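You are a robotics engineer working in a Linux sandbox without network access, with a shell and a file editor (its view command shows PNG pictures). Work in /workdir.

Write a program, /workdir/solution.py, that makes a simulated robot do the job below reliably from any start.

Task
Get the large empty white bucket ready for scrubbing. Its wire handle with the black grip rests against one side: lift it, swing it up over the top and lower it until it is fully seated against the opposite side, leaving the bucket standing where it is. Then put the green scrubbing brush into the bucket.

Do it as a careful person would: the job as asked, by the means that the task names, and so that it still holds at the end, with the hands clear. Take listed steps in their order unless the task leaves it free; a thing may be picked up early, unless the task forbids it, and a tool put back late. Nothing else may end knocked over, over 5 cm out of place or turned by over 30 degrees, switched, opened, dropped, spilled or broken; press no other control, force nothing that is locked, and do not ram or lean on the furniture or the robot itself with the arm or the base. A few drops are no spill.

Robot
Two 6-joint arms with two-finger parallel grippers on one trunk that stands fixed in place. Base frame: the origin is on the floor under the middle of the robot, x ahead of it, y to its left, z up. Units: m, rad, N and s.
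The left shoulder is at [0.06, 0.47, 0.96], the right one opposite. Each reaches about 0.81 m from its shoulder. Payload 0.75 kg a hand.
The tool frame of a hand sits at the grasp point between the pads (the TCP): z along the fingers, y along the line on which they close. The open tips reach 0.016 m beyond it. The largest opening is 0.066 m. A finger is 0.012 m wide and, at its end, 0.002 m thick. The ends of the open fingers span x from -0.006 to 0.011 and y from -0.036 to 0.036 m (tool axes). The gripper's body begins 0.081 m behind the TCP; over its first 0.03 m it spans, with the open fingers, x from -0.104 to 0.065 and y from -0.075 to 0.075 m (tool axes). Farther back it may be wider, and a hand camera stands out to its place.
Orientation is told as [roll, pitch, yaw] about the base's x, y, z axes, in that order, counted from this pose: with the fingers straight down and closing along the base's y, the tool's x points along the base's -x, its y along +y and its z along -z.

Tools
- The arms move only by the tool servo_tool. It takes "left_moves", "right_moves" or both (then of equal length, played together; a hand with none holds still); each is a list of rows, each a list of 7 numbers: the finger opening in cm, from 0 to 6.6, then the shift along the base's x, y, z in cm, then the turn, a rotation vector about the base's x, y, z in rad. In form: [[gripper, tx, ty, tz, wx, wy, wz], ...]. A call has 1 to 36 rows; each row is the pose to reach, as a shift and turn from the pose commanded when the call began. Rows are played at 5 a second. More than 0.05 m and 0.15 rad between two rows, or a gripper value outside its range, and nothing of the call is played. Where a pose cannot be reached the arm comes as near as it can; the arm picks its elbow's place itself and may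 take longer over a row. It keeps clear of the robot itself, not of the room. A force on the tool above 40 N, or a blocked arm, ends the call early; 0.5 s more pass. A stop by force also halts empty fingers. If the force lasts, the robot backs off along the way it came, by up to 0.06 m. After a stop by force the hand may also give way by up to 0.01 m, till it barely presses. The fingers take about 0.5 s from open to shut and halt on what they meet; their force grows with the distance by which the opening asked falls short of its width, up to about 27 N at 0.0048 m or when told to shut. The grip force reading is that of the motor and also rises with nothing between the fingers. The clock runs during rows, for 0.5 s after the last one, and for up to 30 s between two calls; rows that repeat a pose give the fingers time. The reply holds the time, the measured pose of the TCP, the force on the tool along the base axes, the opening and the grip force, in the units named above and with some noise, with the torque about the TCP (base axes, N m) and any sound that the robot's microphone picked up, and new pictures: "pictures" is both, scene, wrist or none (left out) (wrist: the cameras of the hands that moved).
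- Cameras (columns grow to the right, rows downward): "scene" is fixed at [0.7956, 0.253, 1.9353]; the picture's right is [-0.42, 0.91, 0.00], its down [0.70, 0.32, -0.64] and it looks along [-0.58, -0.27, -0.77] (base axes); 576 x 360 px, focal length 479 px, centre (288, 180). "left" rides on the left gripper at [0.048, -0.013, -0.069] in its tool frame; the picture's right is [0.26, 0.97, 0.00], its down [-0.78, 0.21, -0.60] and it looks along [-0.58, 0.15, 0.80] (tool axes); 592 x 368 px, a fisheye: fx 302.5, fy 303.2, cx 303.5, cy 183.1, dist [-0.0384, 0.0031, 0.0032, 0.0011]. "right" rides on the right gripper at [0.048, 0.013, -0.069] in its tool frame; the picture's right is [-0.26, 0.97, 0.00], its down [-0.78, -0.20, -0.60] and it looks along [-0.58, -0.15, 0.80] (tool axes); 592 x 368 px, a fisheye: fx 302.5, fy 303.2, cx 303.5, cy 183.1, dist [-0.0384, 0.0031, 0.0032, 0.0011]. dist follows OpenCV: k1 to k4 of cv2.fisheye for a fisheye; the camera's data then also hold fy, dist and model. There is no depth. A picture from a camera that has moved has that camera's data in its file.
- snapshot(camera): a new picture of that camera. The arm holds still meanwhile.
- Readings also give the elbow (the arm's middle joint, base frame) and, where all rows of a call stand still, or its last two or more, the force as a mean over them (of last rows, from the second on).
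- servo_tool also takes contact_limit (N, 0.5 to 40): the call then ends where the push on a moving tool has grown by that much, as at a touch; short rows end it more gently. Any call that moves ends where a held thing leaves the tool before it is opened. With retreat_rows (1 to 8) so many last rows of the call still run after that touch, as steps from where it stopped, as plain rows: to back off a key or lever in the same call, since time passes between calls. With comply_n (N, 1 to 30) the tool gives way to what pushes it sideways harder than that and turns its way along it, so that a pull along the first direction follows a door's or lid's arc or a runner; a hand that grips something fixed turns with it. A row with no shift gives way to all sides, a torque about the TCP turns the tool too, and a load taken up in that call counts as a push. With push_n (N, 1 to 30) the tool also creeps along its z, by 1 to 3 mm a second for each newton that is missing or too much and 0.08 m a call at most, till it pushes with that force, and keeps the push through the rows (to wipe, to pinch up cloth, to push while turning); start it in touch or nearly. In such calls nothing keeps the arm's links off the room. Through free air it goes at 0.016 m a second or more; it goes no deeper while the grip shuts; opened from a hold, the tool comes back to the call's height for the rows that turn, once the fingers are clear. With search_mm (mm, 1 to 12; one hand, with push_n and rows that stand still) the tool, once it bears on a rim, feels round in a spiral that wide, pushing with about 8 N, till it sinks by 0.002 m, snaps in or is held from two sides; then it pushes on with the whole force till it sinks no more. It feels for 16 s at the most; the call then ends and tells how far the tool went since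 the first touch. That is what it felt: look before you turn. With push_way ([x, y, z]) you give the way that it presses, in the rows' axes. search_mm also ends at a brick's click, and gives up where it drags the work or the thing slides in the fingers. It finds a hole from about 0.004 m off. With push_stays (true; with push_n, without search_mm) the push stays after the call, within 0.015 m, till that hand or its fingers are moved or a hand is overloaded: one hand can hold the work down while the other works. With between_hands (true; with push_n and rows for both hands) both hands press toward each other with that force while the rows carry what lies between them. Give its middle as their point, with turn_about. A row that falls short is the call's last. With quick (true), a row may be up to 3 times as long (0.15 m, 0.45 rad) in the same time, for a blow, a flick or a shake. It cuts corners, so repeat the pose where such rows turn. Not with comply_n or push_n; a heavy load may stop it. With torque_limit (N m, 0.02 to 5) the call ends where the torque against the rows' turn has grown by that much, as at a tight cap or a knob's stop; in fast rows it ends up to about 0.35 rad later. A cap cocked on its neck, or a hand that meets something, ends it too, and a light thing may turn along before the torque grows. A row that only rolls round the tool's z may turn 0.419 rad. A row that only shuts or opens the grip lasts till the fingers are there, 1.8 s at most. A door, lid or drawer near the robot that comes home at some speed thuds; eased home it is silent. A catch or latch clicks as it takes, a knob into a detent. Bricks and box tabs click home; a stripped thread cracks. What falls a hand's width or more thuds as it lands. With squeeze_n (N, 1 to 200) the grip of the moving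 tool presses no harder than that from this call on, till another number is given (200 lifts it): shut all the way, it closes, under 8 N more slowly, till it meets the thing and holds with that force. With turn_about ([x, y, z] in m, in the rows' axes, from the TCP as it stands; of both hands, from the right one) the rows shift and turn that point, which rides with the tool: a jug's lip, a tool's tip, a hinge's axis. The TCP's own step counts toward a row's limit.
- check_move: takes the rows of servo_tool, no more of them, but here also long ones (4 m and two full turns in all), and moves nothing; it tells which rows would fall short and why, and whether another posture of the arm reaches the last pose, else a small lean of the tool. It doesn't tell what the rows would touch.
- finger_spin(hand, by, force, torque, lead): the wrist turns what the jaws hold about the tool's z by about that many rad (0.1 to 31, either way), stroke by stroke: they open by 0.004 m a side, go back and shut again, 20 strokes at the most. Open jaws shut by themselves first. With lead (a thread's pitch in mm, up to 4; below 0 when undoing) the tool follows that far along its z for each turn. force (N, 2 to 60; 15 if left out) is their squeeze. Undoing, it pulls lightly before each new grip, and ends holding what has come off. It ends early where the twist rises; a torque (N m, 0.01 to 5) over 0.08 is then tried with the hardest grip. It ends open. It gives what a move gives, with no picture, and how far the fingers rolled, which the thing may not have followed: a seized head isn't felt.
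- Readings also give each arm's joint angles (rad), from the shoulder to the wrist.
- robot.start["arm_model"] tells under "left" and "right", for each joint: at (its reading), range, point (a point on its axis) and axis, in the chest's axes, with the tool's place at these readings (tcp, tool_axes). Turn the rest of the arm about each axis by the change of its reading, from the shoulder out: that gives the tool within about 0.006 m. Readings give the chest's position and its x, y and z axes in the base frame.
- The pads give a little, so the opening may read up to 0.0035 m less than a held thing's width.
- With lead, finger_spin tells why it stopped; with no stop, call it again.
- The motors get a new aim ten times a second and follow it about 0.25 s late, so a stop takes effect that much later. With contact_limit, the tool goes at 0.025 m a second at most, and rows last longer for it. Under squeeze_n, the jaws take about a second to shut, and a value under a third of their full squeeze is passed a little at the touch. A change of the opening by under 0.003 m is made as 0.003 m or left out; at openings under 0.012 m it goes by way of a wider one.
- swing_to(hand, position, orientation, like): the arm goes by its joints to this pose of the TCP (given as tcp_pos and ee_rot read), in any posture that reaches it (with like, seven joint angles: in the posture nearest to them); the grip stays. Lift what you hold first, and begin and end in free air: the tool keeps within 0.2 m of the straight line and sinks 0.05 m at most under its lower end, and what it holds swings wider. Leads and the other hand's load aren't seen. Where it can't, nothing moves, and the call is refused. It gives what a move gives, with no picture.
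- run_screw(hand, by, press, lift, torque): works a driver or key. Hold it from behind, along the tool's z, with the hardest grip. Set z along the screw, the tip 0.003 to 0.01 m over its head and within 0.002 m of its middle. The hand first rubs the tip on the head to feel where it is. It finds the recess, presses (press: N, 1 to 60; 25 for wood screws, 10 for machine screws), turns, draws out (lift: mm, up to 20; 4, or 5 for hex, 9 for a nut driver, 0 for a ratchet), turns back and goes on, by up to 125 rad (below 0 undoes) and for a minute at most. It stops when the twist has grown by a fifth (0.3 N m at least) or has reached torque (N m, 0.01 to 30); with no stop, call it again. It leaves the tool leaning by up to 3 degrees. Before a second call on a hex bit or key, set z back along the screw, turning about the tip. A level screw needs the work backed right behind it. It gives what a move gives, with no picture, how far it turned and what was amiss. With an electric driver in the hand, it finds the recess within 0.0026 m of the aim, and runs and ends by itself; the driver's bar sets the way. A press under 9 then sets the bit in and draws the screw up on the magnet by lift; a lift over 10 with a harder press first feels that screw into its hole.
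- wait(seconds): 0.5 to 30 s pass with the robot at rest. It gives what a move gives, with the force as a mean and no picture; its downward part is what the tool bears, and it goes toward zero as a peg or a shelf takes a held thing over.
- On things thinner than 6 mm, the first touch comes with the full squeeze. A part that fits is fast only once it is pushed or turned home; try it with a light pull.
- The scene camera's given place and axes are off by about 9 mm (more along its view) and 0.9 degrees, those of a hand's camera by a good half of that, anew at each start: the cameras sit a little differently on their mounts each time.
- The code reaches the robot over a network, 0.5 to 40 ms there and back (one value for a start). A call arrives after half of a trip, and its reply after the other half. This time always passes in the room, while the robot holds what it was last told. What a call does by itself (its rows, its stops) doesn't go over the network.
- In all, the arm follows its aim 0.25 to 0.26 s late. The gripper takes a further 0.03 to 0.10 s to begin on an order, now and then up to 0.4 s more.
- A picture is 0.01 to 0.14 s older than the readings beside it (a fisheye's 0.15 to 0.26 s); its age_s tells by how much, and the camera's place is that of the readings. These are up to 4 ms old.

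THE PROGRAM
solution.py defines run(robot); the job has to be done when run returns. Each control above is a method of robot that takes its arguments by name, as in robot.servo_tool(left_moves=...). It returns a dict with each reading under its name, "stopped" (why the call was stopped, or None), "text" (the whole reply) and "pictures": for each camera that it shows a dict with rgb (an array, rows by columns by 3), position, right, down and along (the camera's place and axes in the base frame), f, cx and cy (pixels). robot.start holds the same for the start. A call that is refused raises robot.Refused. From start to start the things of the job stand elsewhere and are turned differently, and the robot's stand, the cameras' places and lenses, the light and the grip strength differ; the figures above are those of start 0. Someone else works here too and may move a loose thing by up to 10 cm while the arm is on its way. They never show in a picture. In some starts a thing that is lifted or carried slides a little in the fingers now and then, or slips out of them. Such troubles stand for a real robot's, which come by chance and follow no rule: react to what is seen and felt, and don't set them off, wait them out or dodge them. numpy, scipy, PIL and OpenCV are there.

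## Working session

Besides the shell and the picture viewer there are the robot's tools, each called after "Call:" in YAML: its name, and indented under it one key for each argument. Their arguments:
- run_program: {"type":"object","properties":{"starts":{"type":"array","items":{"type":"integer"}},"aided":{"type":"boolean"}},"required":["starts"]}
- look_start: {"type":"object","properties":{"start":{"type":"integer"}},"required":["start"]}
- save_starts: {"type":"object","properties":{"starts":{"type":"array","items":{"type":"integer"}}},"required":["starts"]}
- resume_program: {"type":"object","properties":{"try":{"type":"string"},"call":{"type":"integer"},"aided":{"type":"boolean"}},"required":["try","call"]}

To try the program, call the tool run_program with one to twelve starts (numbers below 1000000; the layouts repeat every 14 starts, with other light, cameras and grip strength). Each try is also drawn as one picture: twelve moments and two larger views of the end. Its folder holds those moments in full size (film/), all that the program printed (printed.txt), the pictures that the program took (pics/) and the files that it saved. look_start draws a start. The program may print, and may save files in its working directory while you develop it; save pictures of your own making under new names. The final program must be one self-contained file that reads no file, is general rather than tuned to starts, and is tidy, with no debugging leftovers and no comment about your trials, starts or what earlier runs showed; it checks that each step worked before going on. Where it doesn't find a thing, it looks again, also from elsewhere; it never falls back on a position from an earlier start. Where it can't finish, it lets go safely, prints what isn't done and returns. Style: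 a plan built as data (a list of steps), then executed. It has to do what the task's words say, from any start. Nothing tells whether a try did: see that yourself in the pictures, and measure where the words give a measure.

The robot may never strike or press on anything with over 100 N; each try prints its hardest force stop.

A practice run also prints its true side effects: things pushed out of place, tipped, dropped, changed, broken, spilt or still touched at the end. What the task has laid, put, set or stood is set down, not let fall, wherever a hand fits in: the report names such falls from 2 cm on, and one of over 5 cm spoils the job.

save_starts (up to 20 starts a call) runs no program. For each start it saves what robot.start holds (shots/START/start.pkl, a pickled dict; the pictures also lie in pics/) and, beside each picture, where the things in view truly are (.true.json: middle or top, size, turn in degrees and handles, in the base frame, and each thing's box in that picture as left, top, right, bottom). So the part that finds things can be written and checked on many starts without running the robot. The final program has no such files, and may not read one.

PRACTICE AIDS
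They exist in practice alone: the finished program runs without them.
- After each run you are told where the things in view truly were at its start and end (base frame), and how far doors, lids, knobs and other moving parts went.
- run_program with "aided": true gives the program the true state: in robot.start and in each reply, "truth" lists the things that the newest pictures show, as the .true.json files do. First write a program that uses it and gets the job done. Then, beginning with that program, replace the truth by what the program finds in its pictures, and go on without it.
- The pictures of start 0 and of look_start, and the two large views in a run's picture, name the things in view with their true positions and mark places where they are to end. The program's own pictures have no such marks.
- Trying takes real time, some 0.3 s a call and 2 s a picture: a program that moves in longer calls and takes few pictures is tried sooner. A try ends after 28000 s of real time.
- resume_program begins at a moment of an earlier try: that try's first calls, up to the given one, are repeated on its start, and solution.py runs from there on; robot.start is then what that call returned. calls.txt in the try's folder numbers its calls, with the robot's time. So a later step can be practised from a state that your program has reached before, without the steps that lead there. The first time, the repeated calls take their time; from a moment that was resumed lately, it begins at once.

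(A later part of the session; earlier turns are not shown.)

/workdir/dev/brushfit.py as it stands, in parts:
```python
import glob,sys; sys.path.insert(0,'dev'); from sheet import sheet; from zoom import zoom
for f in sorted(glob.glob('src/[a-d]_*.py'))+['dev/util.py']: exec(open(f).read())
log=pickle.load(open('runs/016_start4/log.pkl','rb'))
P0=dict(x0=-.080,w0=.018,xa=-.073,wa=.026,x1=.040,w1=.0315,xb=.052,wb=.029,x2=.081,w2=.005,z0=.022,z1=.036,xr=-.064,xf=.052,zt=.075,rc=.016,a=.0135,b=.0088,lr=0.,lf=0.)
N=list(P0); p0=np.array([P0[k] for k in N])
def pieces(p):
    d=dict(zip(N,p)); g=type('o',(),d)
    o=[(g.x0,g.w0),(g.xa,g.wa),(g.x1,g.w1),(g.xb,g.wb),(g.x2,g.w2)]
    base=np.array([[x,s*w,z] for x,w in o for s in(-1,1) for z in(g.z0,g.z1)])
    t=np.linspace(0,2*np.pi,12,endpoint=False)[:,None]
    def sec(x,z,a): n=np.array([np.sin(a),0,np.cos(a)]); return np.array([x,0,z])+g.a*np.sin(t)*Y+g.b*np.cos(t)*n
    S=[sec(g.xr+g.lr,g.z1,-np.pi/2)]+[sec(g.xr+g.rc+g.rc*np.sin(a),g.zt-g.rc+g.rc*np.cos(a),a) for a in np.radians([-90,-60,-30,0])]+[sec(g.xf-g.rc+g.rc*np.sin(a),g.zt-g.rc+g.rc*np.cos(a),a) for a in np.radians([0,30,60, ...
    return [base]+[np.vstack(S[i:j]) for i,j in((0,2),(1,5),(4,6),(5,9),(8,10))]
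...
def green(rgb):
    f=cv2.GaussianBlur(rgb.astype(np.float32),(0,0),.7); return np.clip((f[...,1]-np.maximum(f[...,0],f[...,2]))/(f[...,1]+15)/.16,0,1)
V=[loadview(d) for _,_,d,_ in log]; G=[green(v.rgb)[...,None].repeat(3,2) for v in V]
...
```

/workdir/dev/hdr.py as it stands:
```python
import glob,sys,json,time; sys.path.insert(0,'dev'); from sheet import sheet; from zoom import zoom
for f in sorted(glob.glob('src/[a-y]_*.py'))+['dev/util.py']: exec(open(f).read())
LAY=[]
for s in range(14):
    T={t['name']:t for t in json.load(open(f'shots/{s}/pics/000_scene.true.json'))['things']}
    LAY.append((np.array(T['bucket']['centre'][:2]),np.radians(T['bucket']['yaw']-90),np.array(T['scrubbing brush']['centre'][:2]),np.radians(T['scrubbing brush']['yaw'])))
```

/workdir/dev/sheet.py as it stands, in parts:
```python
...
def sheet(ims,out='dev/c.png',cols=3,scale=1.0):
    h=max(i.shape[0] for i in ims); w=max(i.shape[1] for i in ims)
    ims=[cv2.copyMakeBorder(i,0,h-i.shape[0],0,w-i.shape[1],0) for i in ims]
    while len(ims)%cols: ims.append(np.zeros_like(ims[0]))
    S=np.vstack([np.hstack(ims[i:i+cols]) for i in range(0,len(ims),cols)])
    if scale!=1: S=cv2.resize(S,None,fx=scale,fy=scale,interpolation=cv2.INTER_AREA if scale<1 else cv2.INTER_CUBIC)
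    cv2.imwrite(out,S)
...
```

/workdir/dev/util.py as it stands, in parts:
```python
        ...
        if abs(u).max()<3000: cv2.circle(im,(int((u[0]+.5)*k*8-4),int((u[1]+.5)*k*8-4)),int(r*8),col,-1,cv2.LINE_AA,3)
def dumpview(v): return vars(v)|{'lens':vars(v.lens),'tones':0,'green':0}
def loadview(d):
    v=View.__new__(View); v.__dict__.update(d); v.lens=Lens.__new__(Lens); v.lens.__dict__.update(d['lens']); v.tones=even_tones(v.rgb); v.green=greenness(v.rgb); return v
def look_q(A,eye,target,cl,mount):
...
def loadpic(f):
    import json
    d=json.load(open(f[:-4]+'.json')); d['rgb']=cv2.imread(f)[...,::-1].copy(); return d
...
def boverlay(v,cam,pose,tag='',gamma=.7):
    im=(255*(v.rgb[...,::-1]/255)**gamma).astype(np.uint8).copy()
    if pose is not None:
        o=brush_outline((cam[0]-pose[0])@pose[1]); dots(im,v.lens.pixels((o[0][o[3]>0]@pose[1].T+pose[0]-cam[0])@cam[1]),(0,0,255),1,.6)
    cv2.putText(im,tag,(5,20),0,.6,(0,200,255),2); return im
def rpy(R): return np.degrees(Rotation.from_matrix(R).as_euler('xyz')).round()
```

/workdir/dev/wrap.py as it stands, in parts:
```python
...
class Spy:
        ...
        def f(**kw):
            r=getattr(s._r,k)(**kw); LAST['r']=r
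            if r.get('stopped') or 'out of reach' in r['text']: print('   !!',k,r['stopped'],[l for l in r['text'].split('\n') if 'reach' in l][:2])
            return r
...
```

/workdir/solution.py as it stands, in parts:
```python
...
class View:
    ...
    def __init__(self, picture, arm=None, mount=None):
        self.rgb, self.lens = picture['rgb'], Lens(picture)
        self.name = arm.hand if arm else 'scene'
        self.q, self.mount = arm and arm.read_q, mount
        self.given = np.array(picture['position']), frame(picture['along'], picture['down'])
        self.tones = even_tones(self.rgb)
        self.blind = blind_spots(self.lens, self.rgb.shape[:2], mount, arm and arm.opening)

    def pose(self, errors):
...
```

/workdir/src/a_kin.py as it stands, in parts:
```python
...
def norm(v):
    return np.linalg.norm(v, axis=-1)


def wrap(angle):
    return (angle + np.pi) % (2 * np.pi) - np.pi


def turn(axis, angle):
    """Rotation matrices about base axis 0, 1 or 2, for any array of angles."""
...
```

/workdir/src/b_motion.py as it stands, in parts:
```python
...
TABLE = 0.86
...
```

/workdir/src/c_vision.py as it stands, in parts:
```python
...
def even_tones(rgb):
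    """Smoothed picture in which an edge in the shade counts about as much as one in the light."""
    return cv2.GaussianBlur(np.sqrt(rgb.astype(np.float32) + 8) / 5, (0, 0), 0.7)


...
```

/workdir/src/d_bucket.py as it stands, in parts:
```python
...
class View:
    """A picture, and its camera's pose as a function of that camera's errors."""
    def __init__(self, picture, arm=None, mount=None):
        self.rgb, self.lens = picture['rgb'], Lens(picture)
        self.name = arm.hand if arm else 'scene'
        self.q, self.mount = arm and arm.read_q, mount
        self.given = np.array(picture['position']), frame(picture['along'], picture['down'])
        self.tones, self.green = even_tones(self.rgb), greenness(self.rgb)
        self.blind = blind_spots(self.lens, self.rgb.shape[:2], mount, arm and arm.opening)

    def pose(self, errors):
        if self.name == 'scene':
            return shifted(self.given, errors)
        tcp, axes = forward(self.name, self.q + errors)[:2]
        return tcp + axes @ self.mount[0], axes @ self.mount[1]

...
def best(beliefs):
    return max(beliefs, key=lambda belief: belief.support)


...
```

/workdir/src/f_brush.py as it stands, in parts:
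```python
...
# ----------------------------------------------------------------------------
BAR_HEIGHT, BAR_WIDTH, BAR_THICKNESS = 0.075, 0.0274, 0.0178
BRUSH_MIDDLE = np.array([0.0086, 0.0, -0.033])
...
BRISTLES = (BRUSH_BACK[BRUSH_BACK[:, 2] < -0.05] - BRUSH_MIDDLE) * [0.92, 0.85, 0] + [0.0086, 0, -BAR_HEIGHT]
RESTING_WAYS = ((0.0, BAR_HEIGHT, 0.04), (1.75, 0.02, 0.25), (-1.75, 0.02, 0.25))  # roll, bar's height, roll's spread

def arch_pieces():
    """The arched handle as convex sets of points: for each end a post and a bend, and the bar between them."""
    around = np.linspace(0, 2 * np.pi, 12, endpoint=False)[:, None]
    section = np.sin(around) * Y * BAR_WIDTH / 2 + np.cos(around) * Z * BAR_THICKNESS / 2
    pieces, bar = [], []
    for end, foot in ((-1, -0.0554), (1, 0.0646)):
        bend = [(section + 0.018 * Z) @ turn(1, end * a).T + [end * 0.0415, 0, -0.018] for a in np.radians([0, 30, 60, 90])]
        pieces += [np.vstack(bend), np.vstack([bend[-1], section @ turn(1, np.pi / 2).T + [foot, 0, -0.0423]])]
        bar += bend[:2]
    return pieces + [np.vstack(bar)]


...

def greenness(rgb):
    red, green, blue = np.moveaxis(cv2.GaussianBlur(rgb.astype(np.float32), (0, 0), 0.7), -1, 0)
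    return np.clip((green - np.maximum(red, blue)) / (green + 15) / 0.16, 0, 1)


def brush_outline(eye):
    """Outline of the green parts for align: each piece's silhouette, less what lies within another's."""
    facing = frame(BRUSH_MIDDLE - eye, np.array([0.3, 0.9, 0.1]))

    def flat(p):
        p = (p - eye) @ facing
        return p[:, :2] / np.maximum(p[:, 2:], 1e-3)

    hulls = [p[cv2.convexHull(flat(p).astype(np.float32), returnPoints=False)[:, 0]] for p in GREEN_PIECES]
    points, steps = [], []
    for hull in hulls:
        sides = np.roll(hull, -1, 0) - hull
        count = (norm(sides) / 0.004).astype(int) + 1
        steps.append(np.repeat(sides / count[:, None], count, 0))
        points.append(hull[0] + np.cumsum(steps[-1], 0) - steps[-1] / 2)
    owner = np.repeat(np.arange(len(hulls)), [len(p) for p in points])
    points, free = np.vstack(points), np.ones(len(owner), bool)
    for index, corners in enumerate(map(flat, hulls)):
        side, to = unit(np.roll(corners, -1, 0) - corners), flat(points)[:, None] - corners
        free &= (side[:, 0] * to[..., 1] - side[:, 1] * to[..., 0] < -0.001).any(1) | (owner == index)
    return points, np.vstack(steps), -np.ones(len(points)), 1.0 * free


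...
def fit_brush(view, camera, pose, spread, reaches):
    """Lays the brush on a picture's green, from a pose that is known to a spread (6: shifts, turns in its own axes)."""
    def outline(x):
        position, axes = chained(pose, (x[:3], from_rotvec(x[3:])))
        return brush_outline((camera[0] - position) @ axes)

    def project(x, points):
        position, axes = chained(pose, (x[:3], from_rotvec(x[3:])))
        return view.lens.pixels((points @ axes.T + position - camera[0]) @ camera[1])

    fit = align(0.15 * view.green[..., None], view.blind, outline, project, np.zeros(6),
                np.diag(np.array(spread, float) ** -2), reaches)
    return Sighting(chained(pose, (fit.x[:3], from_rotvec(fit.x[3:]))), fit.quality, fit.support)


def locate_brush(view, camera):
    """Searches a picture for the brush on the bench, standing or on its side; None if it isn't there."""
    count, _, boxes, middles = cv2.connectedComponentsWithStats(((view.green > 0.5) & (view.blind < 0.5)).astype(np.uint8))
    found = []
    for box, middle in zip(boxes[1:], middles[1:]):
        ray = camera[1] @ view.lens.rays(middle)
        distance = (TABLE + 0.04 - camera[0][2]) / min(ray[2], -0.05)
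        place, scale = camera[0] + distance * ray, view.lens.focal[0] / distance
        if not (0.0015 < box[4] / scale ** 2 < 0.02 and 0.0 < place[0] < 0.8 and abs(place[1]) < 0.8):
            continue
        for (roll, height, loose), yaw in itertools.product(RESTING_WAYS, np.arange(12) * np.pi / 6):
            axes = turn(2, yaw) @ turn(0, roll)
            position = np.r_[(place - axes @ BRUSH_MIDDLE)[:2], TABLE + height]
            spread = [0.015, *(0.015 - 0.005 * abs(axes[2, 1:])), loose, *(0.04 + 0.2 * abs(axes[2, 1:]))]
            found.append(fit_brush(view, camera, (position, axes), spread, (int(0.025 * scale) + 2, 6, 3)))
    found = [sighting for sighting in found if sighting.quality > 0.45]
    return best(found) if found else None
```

View /workdir/dev/c.png

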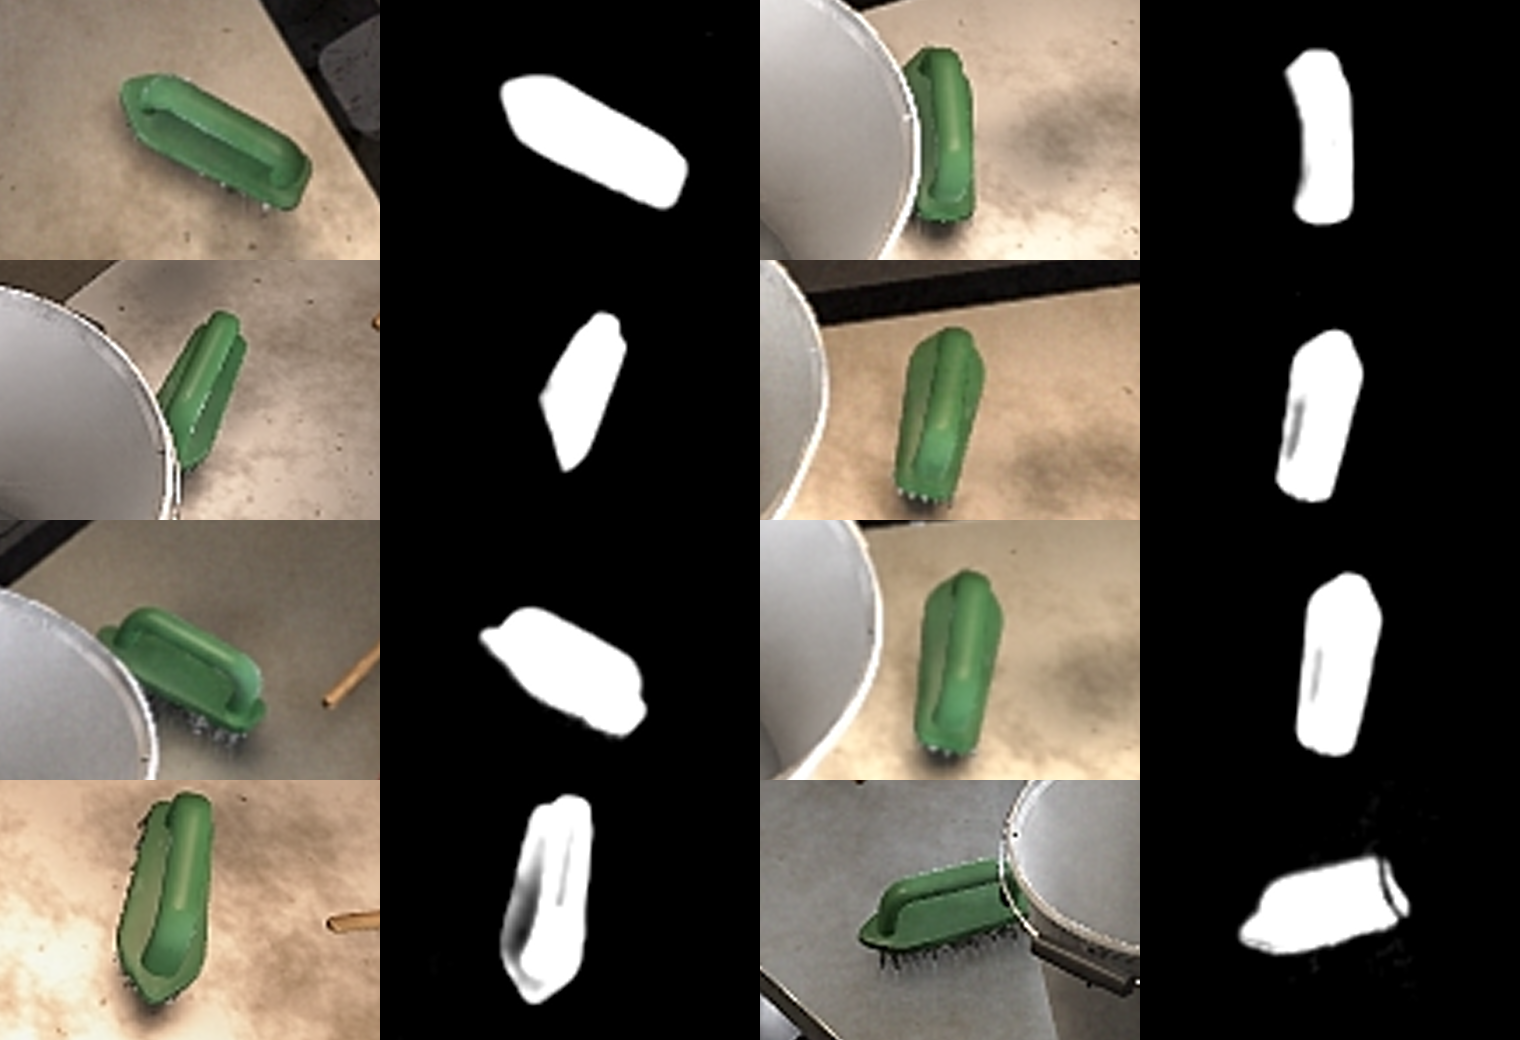

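View /workdir/dev/c1.png

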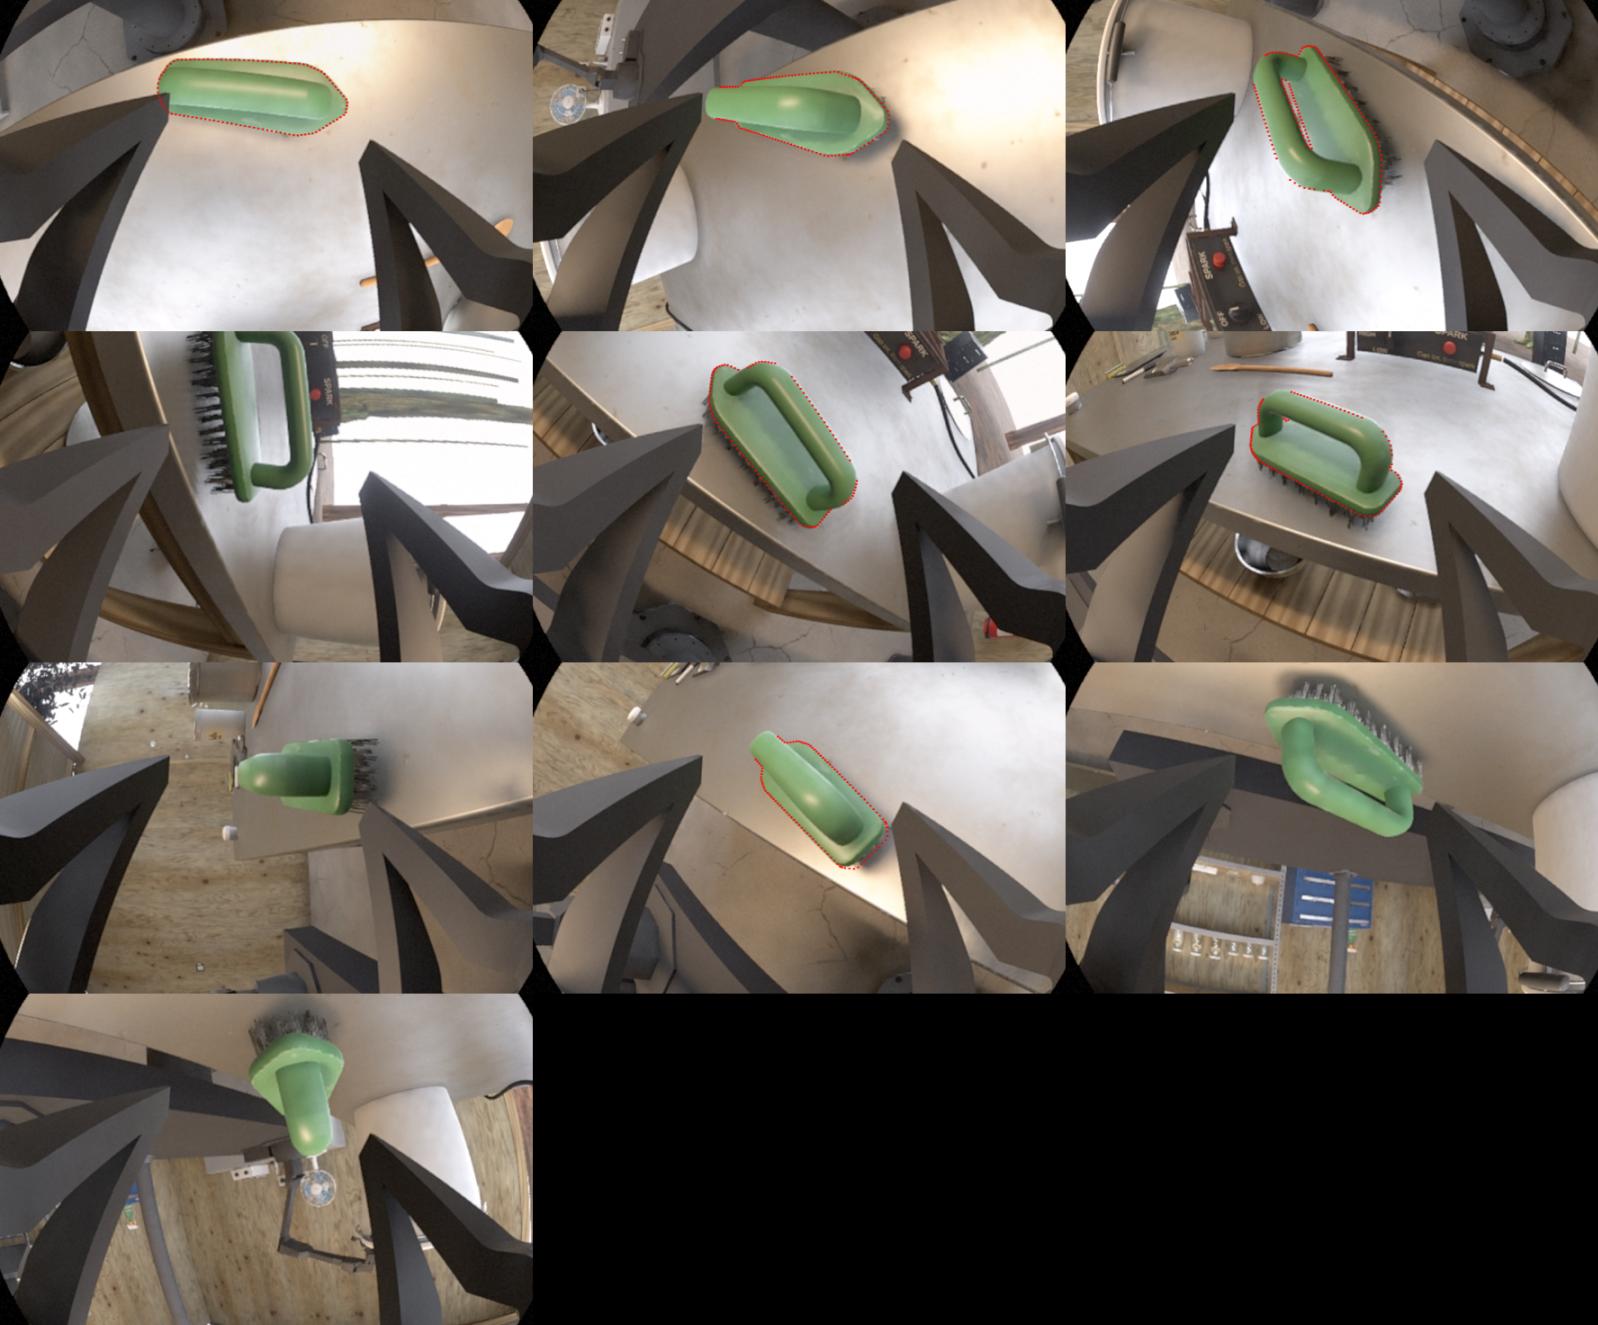

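```bash
cd /workdir; python3 - <<'EOF'
s=open('dev/brushfit.py').read()
s=s.replace("'src/[a-d]_*.py'","'src/[a-f]_*.py'")
s=s.replace("return np.clip((f[...,1]-np.maximum(f[...,0],f[...,2]))/(f[...,1]+15)/.16,0,1)","return (f[...,1]-(f[...,0]+f[...,2])/2)/60")
s=s.replace("q>.5","q>.7")
s=s.replace("lr=0.,lf=0.)","lr=0.,lf=0.,ins=.003,dz=.003,xc=-.078,wc=.021)").replace("z0=.022,z1=.036","z0=.0245,z1=.033").replace("x0=-.080,w0=.018","x0=-.082,w0=.015")
s=s.replace("o=[(g.x0,g.w0),","o=[(g.x0,g.w0),(g.xc,g.wc),")
s=s.replace("for z in(g.z0,g.z1)])","for z in(g.z0,g.z1)]+[[x*(1-g.ins/.082),s*w*(1-g.ins/.03),z] for x,w in o for s in(-1,1) for z in(g.z0-g.dz,g.z1+g.dz)])")
open('dev/brushfit2.py','w').write(s)
EOF
python3 dev/brushfit2.py | tail -16
```

```text
8 0.42320623130672497 802.7282225957655
9 0.38080304918272706 764.3571378200675
10 0.3783927148848317 768.708497761791
11 0.363656672589624 779.121928375452
{'x0': -0.0819, 'w0': 0.0151, 'xa': -0.0721, 'wa': 0.0239, 'x1': 0.0405, 'w1': 0.0315, 'xb': 0.0568, 'wb': 0.0266, 'x2': 0.0812, 'w2': 0.0059, 'z0': 0.0201, 'z1': 0.0272, 'xr': -0.0676, 'xf': 0.0503, 'zt': 0.0691, 'rc': 0.0195, 'a': 0.0135, 'b': 0.0097, 'lr': 0.0041, 'lf': 0.0104, 'ins': 0.0038, 'dz': 0.0033, 'xc': -0.0786, 'wc': 0.0211}
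[[-23.974  21.031 -15.341  55.414  11.705 -13.15 ]
 [  1.138  -3.48   -2.195  13.74    1.979  -0.906]
 [  0.664   1.526  -2.518  10.24    1.075  -5.901]
 [ -4.003 -10.22   -6.649 -41.416  27.23    7.633]
 [  0.18    0.309   0.903  -0.563   1.478   1.32 ]
 [  4.775   5.23    6.348   7.982   1.691   2.708]
 [ -4.823  12.24    7.976 -42.845 -32.237   9.361]
 [  3.374  -1.564  -4.323  15.741   0.245  -2.145]
 [  1.613  -0.503   0.16   15.405   0.22    1.354]
 [  1.732  -0.269  -2.602   9.425   1.76   -8.109]
 [ -6.807  -1.377   1.52   17.278  -2.388  -6.498]]
```

View /workdir/dev/c.png

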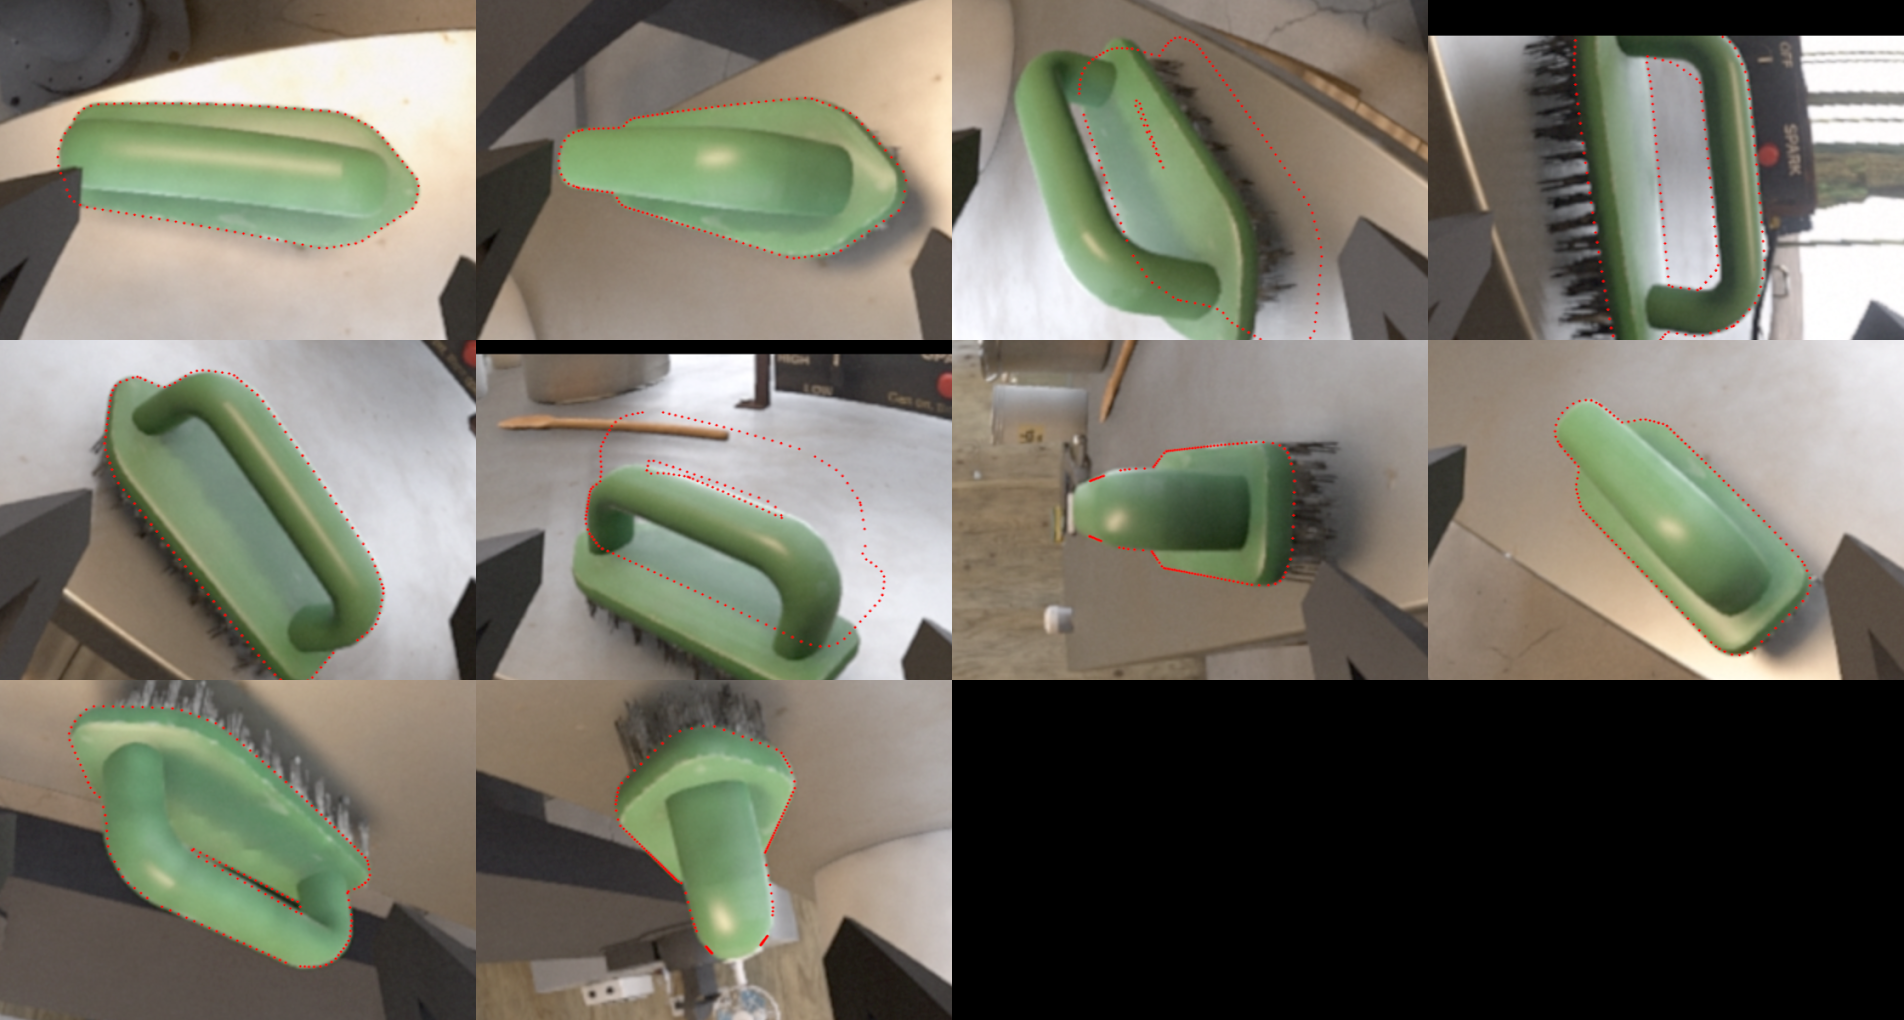

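```bash
cd /workdir; python3 - <<'EOF'
s=open('src/f_brush.py').read()
a=s.index("BAR_HEIGHT, BAR_WIDTH"); b=s.index("RESTING_WAYS")
s=s[:a]+'''BAR_HEIGHT, BAR_WIDTH, BAR_THICKNESS = 0.0745, 0.027, 0.0194
BRUSH_MIDDLE = np.array([0.0086, 0.0, -0.033])
BRUSH_PLAN = np.array([(x, side * half_width, 0) for side in (-1, 1) for x, half_width in (
    (-0.0819, 0.0151), (-0.0786, 0.0211), (-0.0721, 0.0239), (0.0405, 0.0315), (0.0568, 0.0266), (0.0812, 0.0059))])
BRUSH_BACK = np.vstack([BRUSH_PLAN * scale + [BRUSH_MIDDLE[0], 0, z] for scale, z in (
    ((0.954, 0.873, 0), -0.0523), (1, -0.049), (1, -0.0419), ((0.954, 0.873, 0), -0.0386))])
BRISTLES = BRUSH_PLAN * [0.92, 0.85, 0] + [BRUSH_MIDDLE[0], 0, -BAR_HEIGHT]
'''+s[b:]
s=s.replace("((-1, -0.0554), (1, 0.0646))","((-1, -0.0549), (1, 0.068))").replace("0.018 * Z","0.0195 * Z").replace("[end * 0.0415, 0, -0.018]","[end * 0.0395, 0, -0.0195]").replace("[foot, 0, -0.0423]","[foot, 0, -0.0419]")
a=s.index("def greenness"); b=s.index("def brush_outline")
s=s[:a]+'''def greenness(rgb):
    """How much green stands out, as a picture in which edges lie true, and where a thing is plainly green."""
    red, green, blue = np.moveaxis(cv2.GaussianBlur(rgb.astype(np.float32), (0, 0), 0.7), -1, 0)
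    return (green - (red + blue) / 2)[..., None] / 150, green - np.maximum(red, blue) > 0.08 * (green + 15)


'''+s[b:]
s=s.replace("0.15 * view.green[..., None]","view.green").replace("((view.green > 0.5) & (view.blind < 0.5))","(view.is_green & (view.blind < 0.5))")
open('src/f_brush.py','w').write(s)
s=open('src/d_bucket.py').read()
s=s.replace("        self.tones, self.green = even_tones(self.rgb), greenness(self.rgb)\n","        self.tones = even_tones(self.rgb)\n        self.green, self.is_green = greenness(self.rgb)\n")
open('src/d_bucket.py','w').write(s)
s=open('dev/util.py').read()
s=s.replace("'green':0}","'green':0,'is_green':0}").replace("v.green=greenness","v.green,v.is_green=greenness")
open('dev/util.py','w').write(s)
EOF
cat > dev/t.py <<'EOF'
exec(open('dev/hdr.py').read())
out=[]
for s in range(42):
    v=View(loadpic(f'shots/{s}/pics/000_scene.png')); t=time.time(); cam=v.pose(np.zeros(6)); S=locate_brush(v,cam); L=LAY[s%14]
    if S is None: out.append('%d none'%s); continue
    c=S.pose[0]+S.pose[1]@BRUSH_MIDDLE
    out.append('%d q%.2f s%.0f e%.0f r%.0f y%.0f'%(s,S.quality,S.support,norm(c-[*L[2],.902])*1000,rpy(S.pose[1])[0],np.degrees(wrap(np.radians(rpy(S.pose[1])[2])-L[3]))))
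print(' | '.join(out))
log=pickle.load(open('runs/016_start4/log.pkl','rb')); ims=[]
for _,_,d,_ in log:
    v=loadview(d); cam=v.pose(np.zeros(6)); t=time.time(); S=locate_brush(v,cam)
    if S: print('q %.2f sup %.0f'%(S.quality,S.support),((S.pose[0]+S.pose[1]@BRUSH_MIDDLE-[*LAY[4][2],.902])*1000).round(),rpy(S.pose[1]),'%.1fs'%(time.time()-t))
    ims.append(boverlay(v,cam,S and S.pose))
sheet(ims,cols=3,scale=.9)
EOF
python3 dev/t.py
```

```text
0 q0.67 s13 e22 r-1 y0 | 1 q0.65 s11 e14 r-0 y0 | 2 q0.59 s8 e10 r-1 y0 | 3 q0.59 s8 e21 r-1 y-1 | 4 q0.62 s10 e15 r-0 y1 | 5 q0.59 s9 e24 r-1 y0 | 6 none | 7 q0.58 s8 e25 r-0 y0 | 8 q0.64 s9 e19 r0 y-2 | 9 q0.75 s17 e21 r-1 y0 | 10 q0.66 s13 e29 r1 y0 | 11 q0.64 s11 e20 r-1 y-1 | 12 q0.63 s11 e21 r2 y0 | 13 q0.63 s10 e16 r1 y1 | 14 q0.68 s15 e7 r-1 y0 | 15 q0.64 s11 e39 r0 y-1 | 16 q0.67 s15 e8 r0 y0 | 17 q0.66 s8 e13 r-0 y0 | 18 q0.58 s9 e26 r0 y-1 | 19 q0.48 s4 e18 r-0 y-2 | 20 q0.57 s7 e14 r-0 y-1 | 21 q0.65 s11 e17 r-0 y-2 | 22 q0.67 s10 e18 r-0 y-1 | 23 q0.67 s13 e11 r-0 y0 | 24 q0.65 s9 e9 r0 y0 | 25 q0.62 s10 e12 r-0 y-1 | 26 q0.60 s9 e20 r0 y0 | 27 q0.70 s15 e4 r-0 y0 | 28 q0.67 s10 e7 r0 y2 | 29 q0.60 s9 e14 r-1 y0 | 30 q0.66 s9 e18 r-0 y1 | 31 q0.69 s13 e13 r0 y0 | 32 q0.68 s11 e23 r0 y0 | 33 q0.60 s8 e23 r1 y0 | 34 q0.45 s4 e10 r-0 y-2 | 35 q0.56 s5 e5 r0 y2 | 36 q0.64 s10 e16 r1 y1 | 37 q0.46 s4 e7 r0 y-1 | 38 q0.61 s8 e11 r-0 y0 | 39 q0.65 s9 e16 r0 y-2 | 40 q0.56 s6 e6 r1 y0 | 41 q0.46 s4 e28 r-2 y0
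q 0.59 sup 32 [ -6. -13.  -2.] [-0.  4. 71.] 1.4s
q 0.60 sup 29 [  7. -10.  11.] [-3.  4. 73.] 1.2s
q 0.50 sup 20 [ -9.  10. -18.] [ 3.  1. 74.] 1.2s
q 0.47 sup 12 [-10.  22. -19.] [ 3.  1. 75.] 1.3s
q 0.50 sup 14 [-15.   4. -18.] [ 3.  1. 73.] 1.3s
q 0.54 sup 33 [ 1. -9.  6.] [-3.  4. 71.] 1.2s
```

```bash
cd /workdir; python3 - <<'EOF'
s=open('src/f_brush.py').read()
s=s.replace("/ 150,","/ 70,")
a=s.index("def locate_brush")
s=s[:a]+'''def green_places(view, camera):
    """Places on the bench, likeliest first, at which a picture shows a green patch of about the brush's size."""
    _, _, boxes, middles = cv2.connectedComponentsWithStats((view.is_green & (view.blind < 0.5)).astype(np.uint8))
    rays = view.lens.rays(middles[1:]) @ camera[1].T
    distances = (TABLE + 0.04 - camera[0][2]) / np.minimum(rays[:, 2], -0.05)
    places, areas = camera[0] + distances[:, None] * rays, boxes[1:, 4] * (distances / view.lens.focal[0]) ** 2
    likely = (areas > 0.001) & (areas < 0.025) & (abs(places[:, :2] - [0.4, 0]) < [0.4, 0.8]).all(1)
    return list(places[likely][np.argsort(abs(areas[likely] - 0.009))][:3])


def locate_brush(view, camera):
    """Searches a picture for the brush on the bench, standing or on its side; None if it isn't there."""
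    found = []
    for place, (roll, height, loose), yaw in itertools.product(
            green_places(view, camera), RESTING_WAYS, np.arange(12) * np.pi / 6):
        axes = turn(2, yaw) @ turn(0, roll)
        position = np.r_[(place - axes @ BRUSH_MIDDLE)[:2], TABLE + height]
        reach = int(0.025 * view.lens.focal[0] / norm(place - camera[0])) + 2
        spread = np.r_[[0.015] * 3, loose, 0.06 + 0.2 * abs(axes[2, 1:])]
        found.append(fit_brush(view, camera, (position, axes), spread, (reach, 10, 5, 3)))
    found = [sighting for sighting in found if sighting.quality > 0.45]
    return best(found) if found else None
'''
s=s.replace("(0.0, BAR_HEIGHT, 0.04)","(0.0, BAR_HEIGHT, 0.06)")
open('src/f_brush.py','w').write(s)
EOF
python3 dev/t.py
```

```text
0 q0.81 s19 e25 r-0 y0 | 1 q0.80 s16 e15 r-0 y0 | 2 q0.75 s13 e13 r-1 y0 | 3 q0.75 s13 e26 r-1 y-1 | 4 q0.77 s16 e16 r-0 y1 | 5 q0.75 s14 e23 r-1 y0 | 6 q0.53 s6 e11 r0 y0 | 7 q0.74 s12 e27 r-1 y0 | 8 q0.79 s13 e20 r0 y-1 | 9 q0.87 s21 e21 r-1 y0 | 10 q0.81 s19 e32 r2 y0 | 11 q0.79 s16 e22 r-1 y-1 | 12 q0.79 s17 e25 r2 y0 | 13 q0.78 s16 e20 r1 y1 | 14 q0.82 s21 e9 r-1 y0 | 15 q0.79 s16 e42 r0 y-1 | 16 q0.81 s21 e9 r0 y0 | 17 q0.80 s11 e14 r-0 y0 | 18 q0.75 s15 e29 r0 y-1 | 19 q0.63 s8 e17 r0 y-3 | 20 q0.73 s11 e20 r-0 y-1 | 21 q0.79 s16 e19 r-0 y-2 | 22 q0.81 s14 e19 r-0 y-1 | 23 q0.81 s18 e12 r-0 y0 | 24 q0.79 s13 e10 r1 y0 | 25 q0.78 s15 e17 r-1 y-1 | 26 q0.76 s14 e23 r0 y0 | 27 q0.83 s20 e5 r-1 y0 | 28 q0.79 s13 e9 r1 y2 | 29 q0.77 s14 e18 r-1 y1 | 30 q0.80 s13 e23 r-1 y0 | 31 q0.82 s18 e13 r0 y0 | 32 q0.82 s15 e24 r0 y1 | 33 q0.75 s12 e26 r1 y0 | 34 q0.61 s7 e19 r-1 y0 | 35 q0.73 s8 e6 r1 y3 | 36 q0.80 s15 e20 r1 y0 | 37 q0.57 s7 e10 r1 y0 | 38 q0.76 s12 e13 r-0 y0 | 39 q0.80 s13 e17 r0 y-2 | 40 q0.73 s11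 e10 r2 y-1 | 41 q0.68 s10 e36 r-2 y0
q 0.75 sup 51 [ -6. -13.  -2.] [-1.  5. 71.] 1.8s
q 0.74 sup 46 [  7. -10.  11.] [-3.  4. 73.] 1.7s
q 0.60 sup 44 [21.  2. 14.] [-3.  2. 75.] 1.6s
q 0.67 sup 42 [ -9.  10. -18.] [ 3.  2. 74.] 1.7s
q 0.64 sup 32 [-10.  22. -19.] [ 4.  1. 75.] 1.7s
q 0.63 sup 28 [-14.   6. -18.] [ 3.  3. 73.] 1.8s
q 0.66 sup 54 [ 1. -9.  6.] [-3.  4. 71.] 1.6s
```

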